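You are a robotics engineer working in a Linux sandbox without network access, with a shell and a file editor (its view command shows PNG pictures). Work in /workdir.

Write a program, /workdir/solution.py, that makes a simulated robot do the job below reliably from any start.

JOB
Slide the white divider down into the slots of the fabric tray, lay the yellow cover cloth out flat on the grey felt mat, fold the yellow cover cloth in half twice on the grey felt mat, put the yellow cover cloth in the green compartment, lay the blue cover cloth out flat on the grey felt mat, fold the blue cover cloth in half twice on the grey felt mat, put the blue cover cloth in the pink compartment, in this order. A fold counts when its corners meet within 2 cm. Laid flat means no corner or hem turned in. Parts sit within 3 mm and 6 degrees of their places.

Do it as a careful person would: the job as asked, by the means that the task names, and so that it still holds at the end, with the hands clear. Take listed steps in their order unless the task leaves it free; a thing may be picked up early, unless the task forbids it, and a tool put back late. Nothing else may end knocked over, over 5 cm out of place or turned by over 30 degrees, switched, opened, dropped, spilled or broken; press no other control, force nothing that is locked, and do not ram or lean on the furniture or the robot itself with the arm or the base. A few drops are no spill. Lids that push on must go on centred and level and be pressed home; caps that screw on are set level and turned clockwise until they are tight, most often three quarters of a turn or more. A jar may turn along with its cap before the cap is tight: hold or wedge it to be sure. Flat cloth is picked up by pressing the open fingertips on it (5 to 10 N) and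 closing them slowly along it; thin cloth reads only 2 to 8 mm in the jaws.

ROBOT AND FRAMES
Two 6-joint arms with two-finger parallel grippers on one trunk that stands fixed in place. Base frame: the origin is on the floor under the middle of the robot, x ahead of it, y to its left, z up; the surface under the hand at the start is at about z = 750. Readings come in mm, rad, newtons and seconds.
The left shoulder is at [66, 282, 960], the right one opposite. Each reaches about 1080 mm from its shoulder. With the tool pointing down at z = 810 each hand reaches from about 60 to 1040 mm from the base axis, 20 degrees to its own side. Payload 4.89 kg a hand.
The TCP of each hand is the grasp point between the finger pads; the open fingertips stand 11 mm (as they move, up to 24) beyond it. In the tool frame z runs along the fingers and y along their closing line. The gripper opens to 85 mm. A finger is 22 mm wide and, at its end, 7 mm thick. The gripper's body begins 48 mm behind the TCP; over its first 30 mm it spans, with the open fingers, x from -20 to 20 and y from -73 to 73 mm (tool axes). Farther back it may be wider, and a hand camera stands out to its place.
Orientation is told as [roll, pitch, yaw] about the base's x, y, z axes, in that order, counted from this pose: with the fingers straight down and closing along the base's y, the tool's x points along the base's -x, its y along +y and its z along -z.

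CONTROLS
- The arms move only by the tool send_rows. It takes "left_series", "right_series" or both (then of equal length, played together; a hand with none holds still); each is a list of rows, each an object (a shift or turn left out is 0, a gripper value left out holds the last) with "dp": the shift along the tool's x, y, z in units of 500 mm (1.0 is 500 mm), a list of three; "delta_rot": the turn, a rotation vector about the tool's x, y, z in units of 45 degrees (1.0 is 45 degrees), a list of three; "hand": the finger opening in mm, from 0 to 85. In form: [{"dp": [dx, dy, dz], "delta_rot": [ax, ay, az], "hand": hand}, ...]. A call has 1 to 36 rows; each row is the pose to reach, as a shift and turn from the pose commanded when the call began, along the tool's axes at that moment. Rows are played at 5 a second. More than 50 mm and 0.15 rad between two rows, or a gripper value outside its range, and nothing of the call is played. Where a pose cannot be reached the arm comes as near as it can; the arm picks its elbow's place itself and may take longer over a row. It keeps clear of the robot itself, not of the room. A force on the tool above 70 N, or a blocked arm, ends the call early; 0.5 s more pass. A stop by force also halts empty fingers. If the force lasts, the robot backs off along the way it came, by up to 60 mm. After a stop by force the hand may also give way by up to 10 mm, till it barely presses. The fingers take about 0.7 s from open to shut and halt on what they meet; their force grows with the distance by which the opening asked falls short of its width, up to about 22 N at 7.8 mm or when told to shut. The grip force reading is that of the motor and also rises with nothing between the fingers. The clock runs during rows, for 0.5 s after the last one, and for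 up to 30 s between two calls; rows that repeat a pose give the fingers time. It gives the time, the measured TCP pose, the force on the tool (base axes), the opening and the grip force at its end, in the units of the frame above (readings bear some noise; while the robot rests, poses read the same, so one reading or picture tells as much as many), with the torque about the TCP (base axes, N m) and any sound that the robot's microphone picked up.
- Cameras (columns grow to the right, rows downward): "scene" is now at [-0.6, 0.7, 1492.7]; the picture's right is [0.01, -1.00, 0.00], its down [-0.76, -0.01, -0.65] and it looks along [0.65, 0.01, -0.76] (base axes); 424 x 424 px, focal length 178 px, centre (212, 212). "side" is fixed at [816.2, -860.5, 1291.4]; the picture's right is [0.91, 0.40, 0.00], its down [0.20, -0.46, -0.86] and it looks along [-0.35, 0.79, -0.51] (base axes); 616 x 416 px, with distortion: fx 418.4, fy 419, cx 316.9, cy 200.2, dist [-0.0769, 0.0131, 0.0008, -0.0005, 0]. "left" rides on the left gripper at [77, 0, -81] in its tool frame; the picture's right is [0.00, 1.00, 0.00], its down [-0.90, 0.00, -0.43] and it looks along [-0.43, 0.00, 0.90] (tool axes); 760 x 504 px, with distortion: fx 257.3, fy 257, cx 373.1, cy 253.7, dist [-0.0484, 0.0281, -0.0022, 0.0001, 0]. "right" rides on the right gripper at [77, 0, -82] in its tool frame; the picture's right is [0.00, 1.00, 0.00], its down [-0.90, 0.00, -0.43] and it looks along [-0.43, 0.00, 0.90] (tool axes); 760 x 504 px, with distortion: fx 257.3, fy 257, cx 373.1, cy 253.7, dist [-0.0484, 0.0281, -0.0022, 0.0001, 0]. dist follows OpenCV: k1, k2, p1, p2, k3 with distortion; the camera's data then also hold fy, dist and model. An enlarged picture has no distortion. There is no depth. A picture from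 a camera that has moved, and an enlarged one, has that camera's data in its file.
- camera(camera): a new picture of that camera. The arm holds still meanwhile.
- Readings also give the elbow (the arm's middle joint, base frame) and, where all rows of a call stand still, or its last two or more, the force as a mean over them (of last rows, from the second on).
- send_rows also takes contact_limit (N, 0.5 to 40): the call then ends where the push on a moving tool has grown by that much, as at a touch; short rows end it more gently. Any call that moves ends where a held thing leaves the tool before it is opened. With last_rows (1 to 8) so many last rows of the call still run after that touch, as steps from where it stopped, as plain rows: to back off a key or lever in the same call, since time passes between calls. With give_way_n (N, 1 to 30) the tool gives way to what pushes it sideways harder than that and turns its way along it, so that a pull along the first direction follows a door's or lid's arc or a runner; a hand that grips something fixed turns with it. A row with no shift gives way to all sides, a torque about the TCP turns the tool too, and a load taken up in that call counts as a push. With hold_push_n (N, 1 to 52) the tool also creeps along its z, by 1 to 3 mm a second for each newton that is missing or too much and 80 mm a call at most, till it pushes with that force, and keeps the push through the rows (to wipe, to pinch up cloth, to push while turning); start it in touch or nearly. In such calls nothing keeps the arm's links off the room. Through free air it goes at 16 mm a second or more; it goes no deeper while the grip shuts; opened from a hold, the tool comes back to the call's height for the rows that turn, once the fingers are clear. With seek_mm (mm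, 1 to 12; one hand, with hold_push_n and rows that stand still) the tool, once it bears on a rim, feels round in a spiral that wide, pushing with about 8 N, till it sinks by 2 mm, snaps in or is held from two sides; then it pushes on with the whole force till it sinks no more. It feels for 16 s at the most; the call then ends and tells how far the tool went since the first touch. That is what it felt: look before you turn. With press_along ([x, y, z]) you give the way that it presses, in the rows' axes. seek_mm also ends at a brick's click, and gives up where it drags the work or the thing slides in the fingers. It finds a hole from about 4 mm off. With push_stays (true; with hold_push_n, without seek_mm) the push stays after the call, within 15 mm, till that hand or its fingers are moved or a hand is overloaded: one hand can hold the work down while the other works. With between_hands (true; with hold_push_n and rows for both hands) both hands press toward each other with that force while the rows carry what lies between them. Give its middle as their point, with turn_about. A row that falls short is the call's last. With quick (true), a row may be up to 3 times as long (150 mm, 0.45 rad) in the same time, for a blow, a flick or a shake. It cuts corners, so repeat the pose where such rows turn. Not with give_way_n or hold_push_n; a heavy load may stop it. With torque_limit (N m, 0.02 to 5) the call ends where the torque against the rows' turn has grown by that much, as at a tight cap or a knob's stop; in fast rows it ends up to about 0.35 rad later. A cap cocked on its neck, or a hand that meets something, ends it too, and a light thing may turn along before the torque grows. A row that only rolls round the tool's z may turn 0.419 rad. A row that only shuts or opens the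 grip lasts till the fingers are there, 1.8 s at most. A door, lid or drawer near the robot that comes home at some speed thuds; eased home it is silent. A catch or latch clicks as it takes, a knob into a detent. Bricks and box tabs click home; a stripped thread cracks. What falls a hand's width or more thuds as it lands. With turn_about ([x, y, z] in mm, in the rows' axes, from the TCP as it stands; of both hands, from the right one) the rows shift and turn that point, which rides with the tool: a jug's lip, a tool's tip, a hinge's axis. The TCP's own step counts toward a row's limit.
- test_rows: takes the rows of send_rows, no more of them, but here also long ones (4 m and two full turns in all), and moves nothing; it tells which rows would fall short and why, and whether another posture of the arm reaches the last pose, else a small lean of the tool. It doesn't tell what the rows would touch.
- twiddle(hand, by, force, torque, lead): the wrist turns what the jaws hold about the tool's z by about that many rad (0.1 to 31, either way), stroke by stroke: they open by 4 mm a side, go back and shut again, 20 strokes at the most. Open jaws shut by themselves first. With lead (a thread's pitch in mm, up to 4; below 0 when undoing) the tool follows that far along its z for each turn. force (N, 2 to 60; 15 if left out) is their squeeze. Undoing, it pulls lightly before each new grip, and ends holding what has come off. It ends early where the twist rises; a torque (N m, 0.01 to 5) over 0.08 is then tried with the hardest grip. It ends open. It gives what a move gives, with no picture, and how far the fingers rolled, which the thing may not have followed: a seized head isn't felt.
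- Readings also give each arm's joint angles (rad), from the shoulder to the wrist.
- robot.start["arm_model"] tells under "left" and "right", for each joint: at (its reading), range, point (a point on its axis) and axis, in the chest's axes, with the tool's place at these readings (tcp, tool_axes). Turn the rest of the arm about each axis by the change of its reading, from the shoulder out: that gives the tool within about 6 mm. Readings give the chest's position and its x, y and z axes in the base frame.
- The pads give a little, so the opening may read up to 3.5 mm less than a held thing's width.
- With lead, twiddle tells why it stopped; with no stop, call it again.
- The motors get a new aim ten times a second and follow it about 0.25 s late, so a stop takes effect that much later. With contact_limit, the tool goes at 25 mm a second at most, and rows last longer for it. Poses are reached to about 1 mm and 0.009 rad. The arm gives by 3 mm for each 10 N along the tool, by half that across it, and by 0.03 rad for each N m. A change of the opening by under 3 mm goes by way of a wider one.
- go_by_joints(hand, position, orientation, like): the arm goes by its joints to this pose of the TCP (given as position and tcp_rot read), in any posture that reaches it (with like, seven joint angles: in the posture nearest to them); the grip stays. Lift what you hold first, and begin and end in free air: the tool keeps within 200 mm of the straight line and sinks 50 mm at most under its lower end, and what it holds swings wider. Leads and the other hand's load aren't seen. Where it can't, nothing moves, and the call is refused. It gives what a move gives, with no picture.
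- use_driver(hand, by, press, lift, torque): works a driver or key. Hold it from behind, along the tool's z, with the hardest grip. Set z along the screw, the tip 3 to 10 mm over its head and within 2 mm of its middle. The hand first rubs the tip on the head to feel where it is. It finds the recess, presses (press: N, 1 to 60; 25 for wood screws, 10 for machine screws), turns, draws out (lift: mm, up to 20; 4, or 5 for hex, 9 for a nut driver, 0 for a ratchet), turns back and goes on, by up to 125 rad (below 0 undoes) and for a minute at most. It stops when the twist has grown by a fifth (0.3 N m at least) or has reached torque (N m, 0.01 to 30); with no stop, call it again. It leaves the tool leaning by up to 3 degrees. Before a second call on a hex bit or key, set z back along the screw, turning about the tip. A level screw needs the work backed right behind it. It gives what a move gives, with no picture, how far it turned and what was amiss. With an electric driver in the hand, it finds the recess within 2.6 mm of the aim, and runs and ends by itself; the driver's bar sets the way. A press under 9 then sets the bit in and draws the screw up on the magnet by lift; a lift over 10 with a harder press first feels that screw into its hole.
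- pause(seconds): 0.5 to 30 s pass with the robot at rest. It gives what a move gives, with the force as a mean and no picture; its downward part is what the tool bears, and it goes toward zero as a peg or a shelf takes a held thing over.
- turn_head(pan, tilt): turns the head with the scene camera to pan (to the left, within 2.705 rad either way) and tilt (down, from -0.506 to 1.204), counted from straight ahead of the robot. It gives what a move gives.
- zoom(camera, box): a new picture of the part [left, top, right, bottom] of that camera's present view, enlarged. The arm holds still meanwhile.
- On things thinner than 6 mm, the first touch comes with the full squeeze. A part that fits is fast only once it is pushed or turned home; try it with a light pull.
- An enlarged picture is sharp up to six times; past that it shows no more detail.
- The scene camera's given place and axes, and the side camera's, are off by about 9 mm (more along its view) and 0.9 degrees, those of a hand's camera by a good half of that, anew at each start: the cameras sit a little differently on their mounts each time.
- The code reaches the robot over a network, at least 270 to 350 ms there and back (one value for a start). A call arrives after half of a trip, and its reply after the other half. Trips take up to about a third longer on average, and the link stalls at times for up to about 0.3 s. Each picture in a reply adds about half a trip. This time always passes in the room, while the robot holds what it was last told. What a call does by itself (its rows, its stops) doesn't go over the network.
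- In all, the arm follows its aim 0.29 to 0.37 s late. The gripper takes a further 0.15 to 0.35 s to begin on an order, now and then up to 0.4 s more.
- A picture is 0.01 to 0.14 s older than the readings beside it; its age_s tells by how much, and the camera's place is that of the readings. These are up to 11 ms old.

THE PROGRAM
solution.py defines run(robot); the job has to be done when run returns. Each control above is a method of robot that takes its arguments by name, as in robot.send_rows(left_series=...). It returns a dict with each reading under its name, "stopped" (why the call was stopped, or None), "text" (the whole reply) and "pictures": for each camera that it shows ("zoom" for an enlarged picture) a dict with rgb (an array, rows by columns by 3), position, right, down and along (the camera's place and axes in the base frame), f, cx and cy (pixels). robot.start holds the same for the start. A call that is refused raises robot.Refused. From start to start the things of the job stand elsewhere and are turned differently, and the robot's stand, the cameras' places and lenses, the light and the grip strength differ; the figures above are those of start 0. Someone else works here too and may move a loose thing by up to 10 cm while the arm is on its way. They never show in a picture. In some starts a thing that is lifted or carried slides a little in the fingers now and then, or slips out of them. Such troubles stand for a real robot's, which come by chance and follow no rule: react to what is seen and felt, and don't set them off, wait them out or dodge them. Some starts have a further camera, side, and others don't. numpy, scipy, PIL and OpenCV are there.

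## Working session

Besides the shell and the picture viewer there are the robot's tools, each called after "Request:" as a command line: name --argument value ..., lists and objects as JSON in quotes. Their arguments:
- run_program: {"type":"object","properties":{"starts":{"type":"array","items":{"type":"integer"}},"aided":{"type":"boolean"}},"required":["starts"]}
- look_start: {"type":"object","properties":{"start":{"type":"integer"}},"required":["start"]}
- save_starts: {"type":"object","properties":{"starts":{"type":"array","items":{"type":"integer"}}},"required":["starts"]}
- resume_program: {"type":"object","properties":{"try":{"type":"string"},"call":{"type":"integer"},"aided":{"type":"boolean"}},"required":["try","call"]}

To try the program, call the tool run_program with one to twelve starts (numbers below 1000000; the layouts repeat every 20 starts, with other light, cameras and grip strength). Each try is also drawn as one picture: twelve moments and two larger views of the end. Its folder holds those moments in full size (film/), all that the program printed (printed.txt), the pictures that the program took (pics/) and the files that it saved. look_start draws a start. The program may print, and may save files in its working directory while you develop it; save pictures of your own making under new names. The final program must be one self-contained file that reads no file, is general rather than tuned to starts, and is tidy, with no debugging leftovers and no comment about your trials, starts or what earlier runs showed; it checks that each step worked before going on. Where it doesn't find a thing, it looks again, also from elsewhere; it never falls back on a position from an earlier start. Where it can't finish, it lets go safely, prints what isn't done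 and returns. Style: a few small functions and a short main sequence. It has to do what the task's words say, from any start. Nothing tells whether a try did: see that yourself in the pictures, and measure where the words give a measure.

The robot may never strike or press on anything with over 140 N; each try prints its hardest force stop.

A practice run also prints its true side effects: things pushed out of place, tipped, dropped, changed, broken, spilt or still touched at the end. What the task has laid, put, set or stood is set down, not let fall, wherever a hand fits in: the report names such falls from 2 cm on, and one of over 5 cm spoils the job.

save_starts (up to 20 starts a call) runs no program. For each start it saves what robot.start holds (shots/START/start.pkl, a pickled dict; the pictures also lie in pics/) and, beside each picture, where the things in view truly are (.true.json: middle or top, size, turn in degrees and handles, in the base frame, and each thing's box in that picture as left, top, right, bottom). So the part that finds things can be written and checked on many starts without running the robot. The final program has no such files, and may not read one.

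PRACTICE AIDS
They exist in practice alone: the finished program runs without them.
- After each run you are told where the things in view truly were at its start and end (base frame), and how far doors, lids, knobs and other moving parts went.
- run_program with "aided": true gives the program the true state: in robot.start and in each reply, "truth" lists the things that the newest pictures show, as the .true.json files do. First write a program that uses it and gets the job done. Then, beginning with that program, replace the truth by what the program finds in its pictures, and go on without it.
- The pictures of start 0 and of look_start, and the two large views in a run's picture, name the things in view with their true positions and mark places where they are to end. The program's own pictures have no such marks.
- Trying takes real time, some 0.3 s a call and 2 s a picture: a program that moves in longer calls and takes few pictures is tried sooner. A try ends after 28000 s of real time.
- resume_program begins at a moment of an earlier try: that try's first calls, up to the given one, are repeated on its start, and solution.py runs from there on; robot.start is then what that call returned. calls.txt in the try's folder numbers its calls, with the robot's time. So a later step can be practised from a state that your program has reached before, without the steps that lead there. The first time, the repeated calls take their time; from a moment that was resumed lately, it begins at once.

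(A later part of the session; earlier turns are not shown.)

View /workdir/dev/m.png

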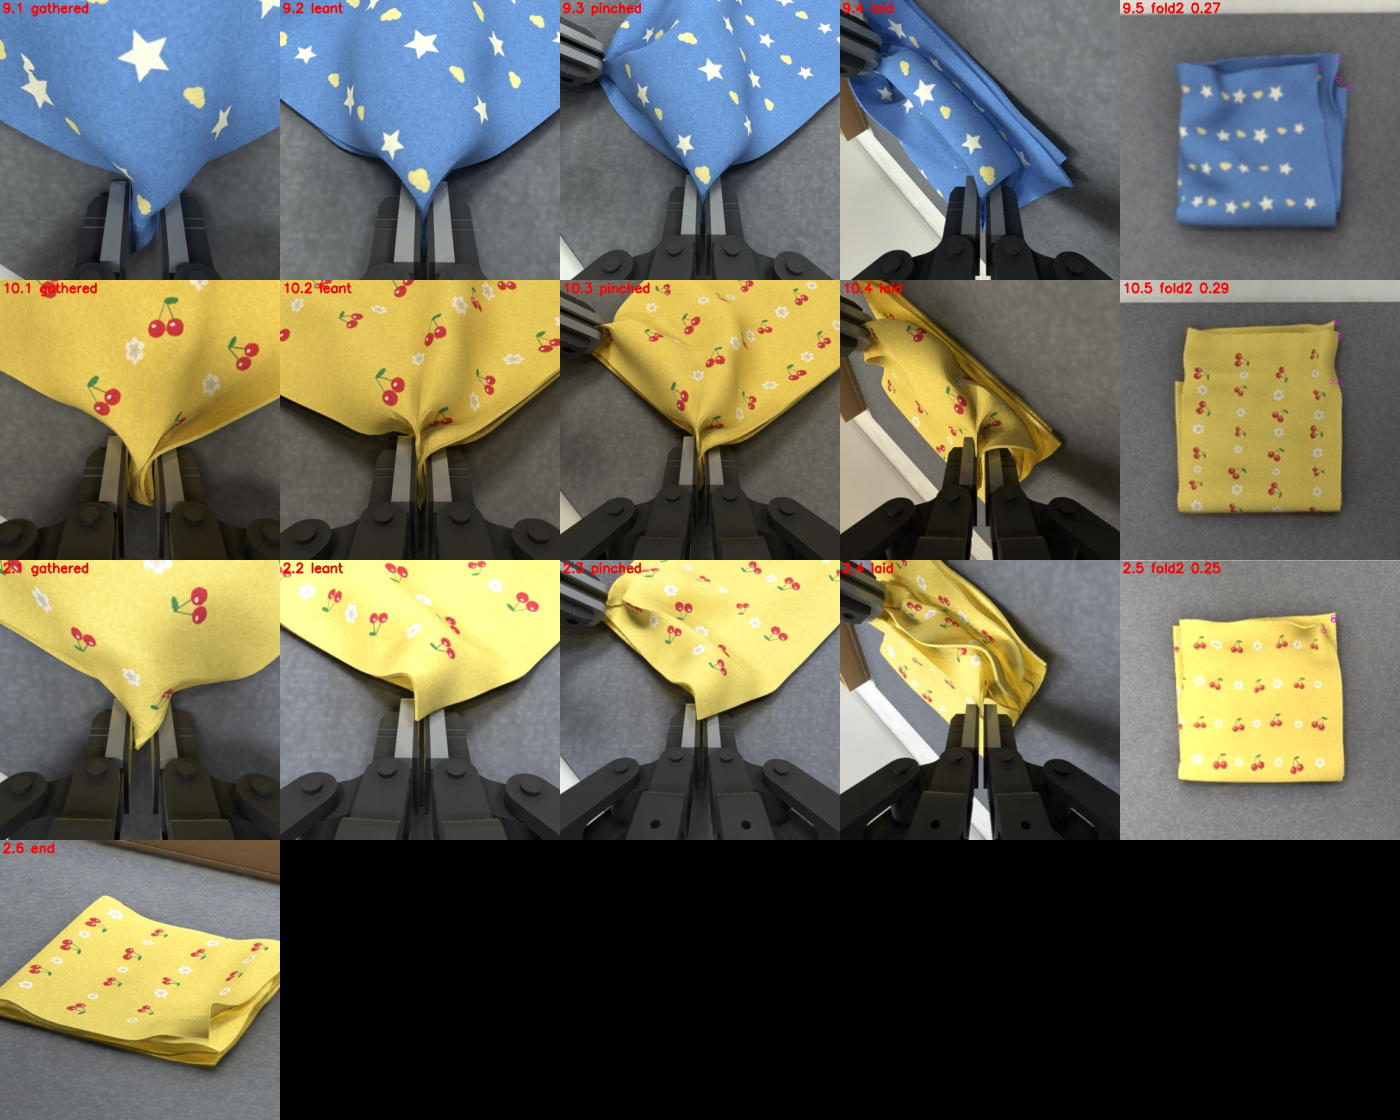

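```bash
cd /workdir; ls; ls src dev; wc -l src/*; cat src/10_base.py src/20_vision.py
```

```text
__pycache__
dev
old
pics
runs
shots
solution.py
src
start0
dev:
all_left.png
all_right.png
build.sh
corners.py
data.py
e4.py
e5.py
e6.py
e7.py
e8.py
exp.py
exp2.py
exp3.py
f1.py
f2.py
f3.py
g1.py
g2.py
g3.py
g4.py
g5.py
g6.py
g7.py
grips.py
h0.py
h1.py
h2.py
h3.py
hooks.py
ik.py
ik2.py
last.sh
lib.py
lib0.py
lib3.py
logs.sh
m.png
m1.png
m2.py
mont.py
p.py
pick.py
reach.py
restore.py
sheet.py
strips.py
t.sh
t_cal.py
t_col.py
t_off.py
t_tray.py

src:
10_base.py
20_vision.py
30_divider.py
40_cloth.py
50_fold.py
60_main.py
  249 src/10_base.py
  214 src/20_vision.py
  122 src/30_divider.py
  331 src/40_cloth.py
  179 src/50_fold.py
   12 src/60_main.py
 1107 total
"""Fit the divider, then flatten, fold and stow the two cover cloths (mm, degrees, newtons)."""
import itertools
import re
from collections import namedtuple

import cv2
import numpy as np
from scipy.ndimage import gaussian_filter1d, minimum_filter1d
from scipy.optimize import least_squares
from scipy.spatial.transform import Rotation

HANDS = ("left", "right")
OUTWARD = {"left": 1.0, "right": -1.0}
FINGERS_DOWN = np.diag([-1.0, 1.0, -1.0])
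CAMERA_IN_TOOL = np.array([77.0, 0.0, -82.0])
CAMERA_PITCH = 25.5
YAW_LIMIT = 140.0
UP = np.array([0.0, 0.0, 1.0])


class Failed(Exception):
    """A step of the job could not be completed."""


# ---------------------------------------------------------------- geometry

def xyz(xy, z):
    return np.array([xy[0], xy[1], z], float)


def unit(v):
    return np.asarray(v, float) / np.linalg.norm(v)


def distance(a, b):
    return np.linalg.norm(np.subtract(a, b), axis=-1)


def heading(degrees):
    return np.array([np.cos(np.radians(degrees)), np.sin(np.radians(degrees))])


def bearing(v):
    return np.degrees(np.arctan2(v[1], v[0]))


def across(v):
    return np.array([-v[1], v[0]])


def wrap(angle, period=360.0, around=0.0):
    return (angle - around + period / 2) % period - period / 2 + around


def aim(yaw=0.0, pitch=0.0):
    """Tool angles; the fingers close along the bearing yaw + 90, the camera stands toward yaw + 180."""
    return np.array([0.0, pitch, yaw])


def tool_axes(angles):
    return Rotation.from_euler("xyz", angles, degrees=True).as_matrix() @ FINGERS_DOWN


class Pose(namedtuple("Pose", "pos angles grip", defaults=(None, None, None))):
    """A place of the TCP, tool angles and finger opening; what is None stays as it is."""

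    def shifted(self, by):
        return self._replace(pos=self.pos + by)


def tip_reach(opening):
    """How far the fingertips stand beyond the TCP."""
    return float(np.interp(opening, [0, 10, 25, 40, 60, 85], [24.2, 24.4, 23.8, 22.4, 18.7, 10.7]))


def tips_at(xy, z, angles, opening=0.0):
    """The pose that brings the middle of the fingertips to a point."""
    return Pose(xyz(xy, z) - tip_reach(opening) * tool_axes(angles)[:, 2], angles, opening)


def fingertips(pose):
    return pose.pos + tip_reach(pose.grip) * tool_axes(pose.angles)[:, 2]


def raised(poses, by):
    return {hand: pose.shifted(by * UP) for hand, pose in poses.items()}


def parked(hand):
    return Pose(np.array([580.0, OUTWARD[hand] * 340, 1020.0]), aim())


def hand_for(xy):
    return "left" if xy[1] > 0 else "right"


def other(hand):
    return HANDS[hand == "left"]


def eased(rows):
    """Shares of a move after each row, starting and ending slowly; no step exceeds 1 / rows."""
    ramp = int(min(3, rows / 2))
    count = max(1, int(np.ceil(rows)) + ramp)
    steps = np.minimum(np.minimum(np.arange(1, count + 1), np.arange(count, 0, -1)), ramp + 1)
    return np.cumsum(steps) / steps.sum()


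# ---------------------------------------------------------------- arms

class Arms:
    """Moves the hands to poses in the base frame and keeps the newest readings."""

    def __init__(self, robot):
        self.robot = robot
        self.readings = robot.start
        self.commanded = {hand: self.pose(hand) for hand in HANDS}

    def pose(self, hand):
        return Pose(np.array(self.readings[hand + "_position"], float), np.degrees(self.readings[hand + "_tcp_rot"]))

    def opening(self, hand):
        return self.readings[hand + "_grip_width"]

    def holds(self, hand):
        return 0.5 < self.opening(hand) < 16

    def wait(self, seconds):
        self.readings = self.robot.pause(seconds=seconds)

    def row(self, hand, pose):
        now = self.commanded[hand]
        axes = tool_axes(now.angles)
        turn = Rotation.from_matrix(axes.T @ tool_axes(pose.angles)).as_rotvec()
        row = {"dp": (axes.T @ (pose.pos - now.pos) / 500).tolist(), "delta_rot": (turn / (np.pi / 4)).tolist()}
        return row if pose.grip is None else {**row, "hand": float(pose.grip)}

    def play(self, paths, **options):
        """Plays one pose a row for each hand; tells why it stopped early, if it did."""
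        length = max(len(path) for path in paths.values())
        paths = {hand: path + path[-1:] * (length - len(path)) for hand, path in paths.items()}
        holding = [hand for hand in HANDS if self.holds(hand)]
        for first in range(0, length, 36):
            parts = {hand: path[first:first + 36] for hand, path in paths.items()}
            series = {hand + "_series": [self.row(hand, pose) for pose in part] for hand, part in parts.items()}
            self.readings = self.robot.send_rows(**series, **options)
            stop = self.readings["stopped"] or ("out of reach" if "out of reach" in self.readings["text"] else None)
            for hand, part in parts.items():
                reached = self.pose(hand)
                astray = stop or "hold_push_n" in options or distance(reached.pos, part[-1].pos) > 4
                self.commanded[hand] = reached if astray else part[-1]
            if stop and "left the tool" in stop and holding and all(map(self.holds, holding)):
                row = re.search(r"row (\d+)", stop)
                return self.play_on(paths, min(first + (int(row.group(1)) if row else 36), length - 1), options)
            if stop:
                return stop
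        return None

    def play_on(self, paths, row, options):
        """Leads from where the hands are into the paths at that row, and plays the rest."""
        lead = self.plan({hand: path[row] for hand, path in paths.items()})
        return self.play({hand: lead[hand] + path[row + 1:] for hand, path in paths.items()}, **options)

    def can_reach(self, *stages):
        stages = ({hand: parked(hand) for hand in stages[0]},) + stages
        series = {hand + "_series": [self.row(hand, stage[hand]) for stage in stages] for hand in stages[0]}
        return "fall short" not in self.robot.test_rows(**series)["text"]

    def plan(self, *stages, speed=200.0):
        """Eased straight moves; a stage gives each moving hand its next pose."""
        now = {hand: self.commanded[hand] for stage in stages for hand in stage}
        paths = {hand: [] for hand in now}
        for stage in stages:
            goals = {hand: stage.get(hand, Pose()) for hand in now}
            shifts = {h: 0 * UP if g.pos is None else g.pos - now[h].pos for h, g in goals.items()}
            turns = {h: 0 * UP if g.angles is None else g.angles - now[h].angles for h, g in goals.items()}
            rows = max(max(np.linalg.norm(shifts[h]) / (speed / 5), np.linalg.norm(turns[h]) / 8) for h in now)
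            for hand, (pos, angles, _) in now.items():
                paths[hand] += [Pose(pos + t * shifts[hand], angles + t * turns[hand], goals[hand].grip)
                                for t in eased(rows)]
            now = {hand: path[-1] for hand, path in paths.items()}
        return paths

    def move(self, *stages, speed=200.0, rest=0, **options):
        paths = self.plan(*stages, speed=speed)
        return self.play({hand: path + path[-1:] * rest for hand, path in paths.items()}, **options)

    def move_exactly(self, poses, within=0.8):
        """Moves there and takes out what the readings show to be left over."""
        for _ in range(4):
            stop = self.move(poses, speed=150)
            reached = {hand: self.pose(hand) for hand in poses}
            if stop or all(distance(reached[h].pos, pose.pos) < within
                           and distance(reached[h].angles, pose.angles) < within for h, pose in poses.items()):
                return stop
            self.commanded.update(reached)
        return None

    def let_go(self, hands, opening=30.0):
        self.move({hand: Pose(grip=opening) for hand in hands}, rest=3)
        self.move({hand: Pose(self.commanded[hand].pos - 80 * tool_axes(self.commanded[hand].angles)[:, 2])
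                   for hand in hands}, speed=120)


# ---------------------------------------------------------------- cameras

class View:
    """A picture with its camera; mount holds the camera's shift and turn from its reported place."""

    def __init__(self, picture, mount=np.zeros(6), gains=np.ones(3)):
        self.rgb, self.gains = np.asarray(picture["rgb"]), np.float32(gains)
        axes = np.array([picture["right"], picture["down"], picture["along"]], float)
        self.pos = np.asarray(picture["position"], float) + axes.T @ mount[:3]
        self.axes = Rotation.from_rotvec(mount[3:]).as_matrix() @ axes
        self.focal = np.array([picture["f"], picture.get("fy", picture["f"])])
        self.centre = np.array([picture["cx"], picture["cy"]]) - 0.5
        self.dist = np.asarray(picture.get("dist", np.zeros(5)), float)

    def pixels(self, points):
        local = (np.asarray(points, float) - self.pos) @ self.axes.T
        depth = np.maximum(local[..., 2], 1e-3)
        x, y = np.clip(local[..., 0] / depth, -3, 3), np.clip(local[..., 1] / depth, -3, 3)
        k1, k2, p1, p2, k3 = self.dist
        r2 = x * x + y * y
        radial = 1 + r2 * (k1 + r2 * (k2 + r2 * k3))
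        bent = np.stack([x * radial + 2 * p1 * x * y + p2 * (r2 + 2 * x * x),
                         y * radial + 2 * p2 * x * y + p1 * (r2 + 2 * y * y)], -1)
        return bent * self.focal + self.centre

    def on_plane(self, pixels, z):
        bent = (np.asarray(pixels, float).reshape(-1, 1, 2) - self.centre) / self.focal
        straight = cv2.undistortPoints(bent, np.eye(3), self.dist).reshape(-1, 2)
        rays = np.c_[straight, np.ones(len(straight))] @ self.axes
        return self.pos[:2] + rays[:, :2] * ((z - self.pos[2]) / rays[:, 2:])

    def shows(self, places, z):
        at = self.pixels(np.c_[places, np.full(len(places), z)])
        return bool(np.all((at > 4) & (at < np.array(self.rgb.shape[1::-1]) - 5)))

    def colours(self, points):
        """The colours seen at a grid of points; black where they lie outside the picture."""
        at = self.pixels(points).astype(np.float32)
        return cv2.remap(self.rgb.astype(np.float32), at[..., 0], at[..., 1], cv2.INTER_LINEAR) * self.gains


def camera_over(xy, z, yaw=0.0, tilt=0.0, grip=None):
    """The tool pose whose camera, at height z over xy, looks down, tilted by that much."""
    angles = aim(yaw, CAMERA_PITCH + tilt)
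    return Pose(xyz(xy, z) - tool_axes(angles) @ CAMERA_IN_TOOL, angles, grip)


Colour = namedtuple("Colour", "hue spread palest deepest")


class Plan:
    """A picture resampled onto the level plane z, in hue (degrees), saturation and brightness."""

    def __init__(self, view, box, step=1.0):
        self.box, self.step = box, step
        rows, columns = (np.arange(-side / 2, side / 2 + step / 2, step) for side in box.size)
        self.grid = box.point(np.stack(np.meshgrid(rows, columns, indexing="ij"), -1))
        self.rgb = view.colours(np.dstack([self.grid, np.full(self.grid.shape[:2], box.z)]))
        self.hue, self.sat, self.val = cv2.split(cv2.cvtColor(self.rgb / 255, cv2.COLOR_RGB2HSV))

    def mask(self, colour):
        return ((np.abs(wrap(self.hue - colour.hue)) < colour.spread) & (self.val > 0.06)
                & (self.sat > colour.palest) & (self.sat < colour.deepest))

    def outlines(self, mask, closing=0.0, opening=0.0):
        """The outlines of a mask's patches in the base frame, anticlockwise, the largest first."""
        mask = mask.astype(np.uint8)
        for operation, size in ((cv2.MORPH_CLOSE, closing), (cv2.MORPH_OPEN, opening)):
            cells = int(size / self.step) | 1
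            mask = cv2.morphologyEx(mask, operation, cv2.getStructuringElement(cv2.MORPH_ELLIPSE, (cells, cells)))
        contours, _ = cv2.findContours(mask, cv2.RETR_EXTERNAL, cv2.CHAIN_APPROX_NONE)
        found = [self.grid[contour[:, 0, 1], contour[:, 0, 0]] for contour in contours if len(contour) > 20]
        return sorted((o if area(o) > 0 else o[::-1] for o in found), key=area, reverse=True)


class Box(namedtuple("Box", "centre size yaw z")):
    """A level rectangle; its first side lies along the bearing yaw."""

    @classmethod
    def around(cls, points, z):
        centre, size, yaw = cv2.minAreaRect(np.asarray(points, np.float32))
        if size[0] < size[1]:
            size, yaw = size[::-1], yaw + 90
        return cls(np.array(centre), np.array(size), wrap(yaw, 180), z)

    @property
    def axes(self):
        return np.array([heading(self.yaw), heading(self.yaw + 90)])

    @property
    def corners(self):
        return self.point(np.array([[1, 1], [-1, 1], [-1, -1], [1, -1]]) * self.size / 2)

    def point(self, local):
        return self.centre + np.asarray(local, float) @ self.axes

    def local(self, points):
        return (np.asarray(points, float) - self.centre) @ self.axes.T

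    def outside(self, points):
        """How far points lie outside the nearest side (negative inside)."""
        return np.max(np.abs(self.local(points)) - np.asarray(self.size) / 2, axis=-1)

    def sized(self, *size):
        return self._replace(size=np.array(size, float))

    def facing(self, yaw):
        """The same rectangle, with that side first which lies nearest to the bearing."""
        quarters = round((yaw - self.yaw) / 90)
        return self._replace(yaw=self.yaw + 90 * quarters, size=np.roll(self.size, quarters))


def square(centre, side, z):
    return Box(np.asarray(centre, float), np.array([side, side], float), 0.0, z)


TABLE = Box(np.array([650.0, 0.0]), np.array([800.0, 1400.0]), 0.0, 750.0)
MAT_SIZE = np.array([380.0, 380.0])


def area(outline):
    x, y = np.transpose(outline)
    return (x @ np.roll(y, -1) - y @ np.roll(x, -1)) / 2


def best_box(plan, masks, size, closing=0.0, tolerance=0.15):
    """The rectangle round the patch that is most like one of that size, or None."""
    best, least = None, tolerance
    for mask in masks:
        for outline in plan.outlines(mask, closing, opening=6)[:6]:
            box = Box.around(outline, plan.box.z)
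            misfit = max(np.abs(box.size / size - 1).max(), 0.5 * abs(area(outline) / np.prod(size) - 1))
            if misfit < least:
                best, least = outline, misfit
    return None if best is None else fit_box(best, plan.box.z)


def fit_box(outline, z):
    """The rectangle along which most of the outline runs."""
    def misfit(p):
        return Box(p[:2], p[2:4], p[4], z).outside(outline[::3])
    box = Box.around(outline, z)
    p = least_squares(misfit, np.r_[box.centre, box.size, box.yaw], loss="cauchy", f_scale=2.0).x
    return Box(p[:2], p[2:4], p[4], z)


def steps_along(view, starts, outward, z, reach, shade):
    """Where shade(colours) rises most steeply on lines through starts; also by how much."""
    offsets = np.arange(-reach, reach + 0.1, 0.25)
    lines = starts[:, None] + offsets[:, None] * outward
    colours = view.colours(np.dstack([lines, np.full(lines.shape[:2], z)]))
    slope = gaussian_filter1d(shade(colours), 4.0, axis=1, order=1, mode="nearest")
    peak = np.maximum(slope - 0.6 * slope.max(1, keepdims=True), 0)
    peak *= np.abs(offsets - offsets[slope.argmax(1)][:, None]) < 3
    seen = (colours.sum(2).min(1) > 0) & (peak.sum(1) > 0)
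    found = starts + (peak @ offsets / np.maximum(peak.sum(1), 1e-9))[:, None] * outward
    return found[seen], slope.max(1)[seen]


# ---------------------------------------------------------------- the mat and the cameras' mounts

def find_mat(view):
    plan = Plan(view, TABLE, step=4.0)
    smooth = cv2.GaussianBlur(plan.val, (0, 0), 1.0)
    masks = ((smooth < level) & (smooth > 0.4 * level) & (plan.sat < 0.3) for level in np.arange(0.2, 0.8, 0.04))
    mat = best_box(plan, masks, MAT_SIZE)
    return mat and mat.facing(0)


def first_change(rgb):
    smooth = gaussian_filter1d(rgb, 4.0, axis=1)
    change = np.abs(smooth / (smooth[:, :16].mean(1, keepdims=True) + 1) - 1).max(2)
    return np.maximum.accumulate(np.clip(change, 0.12, 0.4), axis=1)


def brightening(rgb):
    return rgb.min(2) / (rgb.min(2)[:, :8].mean(1, keepdims=True) + 1)


def mat_edge_pixels(view, mat, reach, shade):
    pixels = []
    for side in range(4):
        outward = heading(mat.yaw + 90 * side)
        starts = mat.centre + outward * mat.size[side % 2] / 2 + np.outer(np.linspace(-170, 170, 35), across(outward))
        points, rise = steps_along(view, starts, outward, mat.z, reach, shade)
        pixels += list(view.pixels(np.c_[points, np.full(len(points), mat.z)])[rise > 0.012])
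    return np.reshape(pixels, (-1, 2))


def fit_mount(pictures, mat):
    """The camera's mount and the mat's place that make the mat's edges agree in all pictures."""
    def unpack(p):
        return p[:6], Box(p[6:8], MAT_SIZE, p[8], p[9])

    def misfit(p, edges):
        mount, box = unpack(p)
        gaps = [box.outside(View(picture, mount).on_plane(pixels, box.z))
                for picture, pixels in zip(pictures, edges) if len(pixels)]
        priors = np.r_[mount[:3] / 30, mount[3:] / 0.06, (box.z - TABLE.z) / 30]
        return np.concatenate(gaps + [np.repeat(priors, 12) / 3])

    p = np.r_[np.zeros(6), mat.centre, mat.yaw, mat.z]
    for reach, shade, scale in ((45, first_change, 8.0), (16, first_change, 3.0),
                                (10, brightening, 1.0), (4, brightening, 0.4)):
        mount, mat = unpack(p)
        edges = [mat_edge_pixels(View(picture, mount), mat, reach, shade) for picture in pictures]
        p = least_squares(misfit, p, args=(edges,), loss="cauchy", f_scale=scale, x_scale="jac").x
    return unpack(p)


class Eyes:
    """The hand cameras, with their mounts and colour casts measured on the grey mat."""

    def __init__(self, arms):
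        self.arms, self.robot = arms, arms.robot
        self.mounts = {hand: np.zeros(6) for hand in HANDS}
        self.gains = {hand: np.ones(3) for hand in HANDS}
        self.mat = find_mat(View(self.robot.start["pictures"]["scene"])) or self.search(find_mat, "grey mat")
        for hand in HANDS:
            self.calibrate(hand)

    def picture_from(self, hand, pose):
        self.arms.move({hand: pose, other(hand): parked(other(hand))}, rest=2)
        return self.robot.camera(camera=hand)["pictures"][hand]

    def calibrate(self, hand):
        side, pictures = OUTWARD[hand], []
        for yaw, tilt, z in ((-80 * side, -20, 1040), (0, -25, 1020), (0, -10, 1100),
                             (80 * side, 15, 1040), (90 * side, -16, 1160)):
            xy = self.mat.centre + heading(yaw) * (np.tan(np.radians(tilt)) * (z - TABLE.z) + 30)
            pictures.append(self.picture_from(hand, camera_over(xy, z, yaw, tilt, grip=0)))
        self.mounts[hand], self.mat = fit_mount(pictures, self.mat)
        felt = Plan(View(pictures[-1], self.mounts[hand]), self.mat.sized(300, 300), step=4.0).rgb
        grey = np.median(felt.reshape(-1, 3), axis=0)
        self.gains[hand] = grey.mean() / grey

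    def zoom(self, hand, box):
        picture = self.robot.zoom(camera=hand, box=box)["pictures"]["zoom"]
        return View(picture, self.mounts[hand], self.gains[hand])

    def look(self, xy, half=230.0):
        """An enlarged picture from straight above xy that shows that far to each side."""
        hand = hand_for(np.subtract(xy, [0, 40]))
        height = float(np.clip(1.95 * half, 220, 450))
        pose = camera_over(xy, TABLE.z + height, 90 * OUTWARD[hand], -16, grip=85)
        self.arms.move({hand: pose, other(hand): parked(other(hand))}, rest=2)
        return self.zoom(hand, [150, 15, 596, 305])

    def search(self, finder, name, near=(0.0, 0.0)):
        """What the finder makes of wide pictures of the table, taken from one place after another."""
        side = OUTWARD[hand_for(near)]
        for y in (300, -300, 0, 450, -450):
            xy = TABLE.centre + [0, side * y]
            hand = hand_for(xy)
            picture = self.picture_from(hand, camera_over(xy, 1150, 90 * OUTWARD[hand], -10, grip=85))
            found = finder(View(picture, self.mounts[hand], self.gains[hand]))
            if found is not None:
                return found
        raise Failed(f"the {name} was not found")
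```

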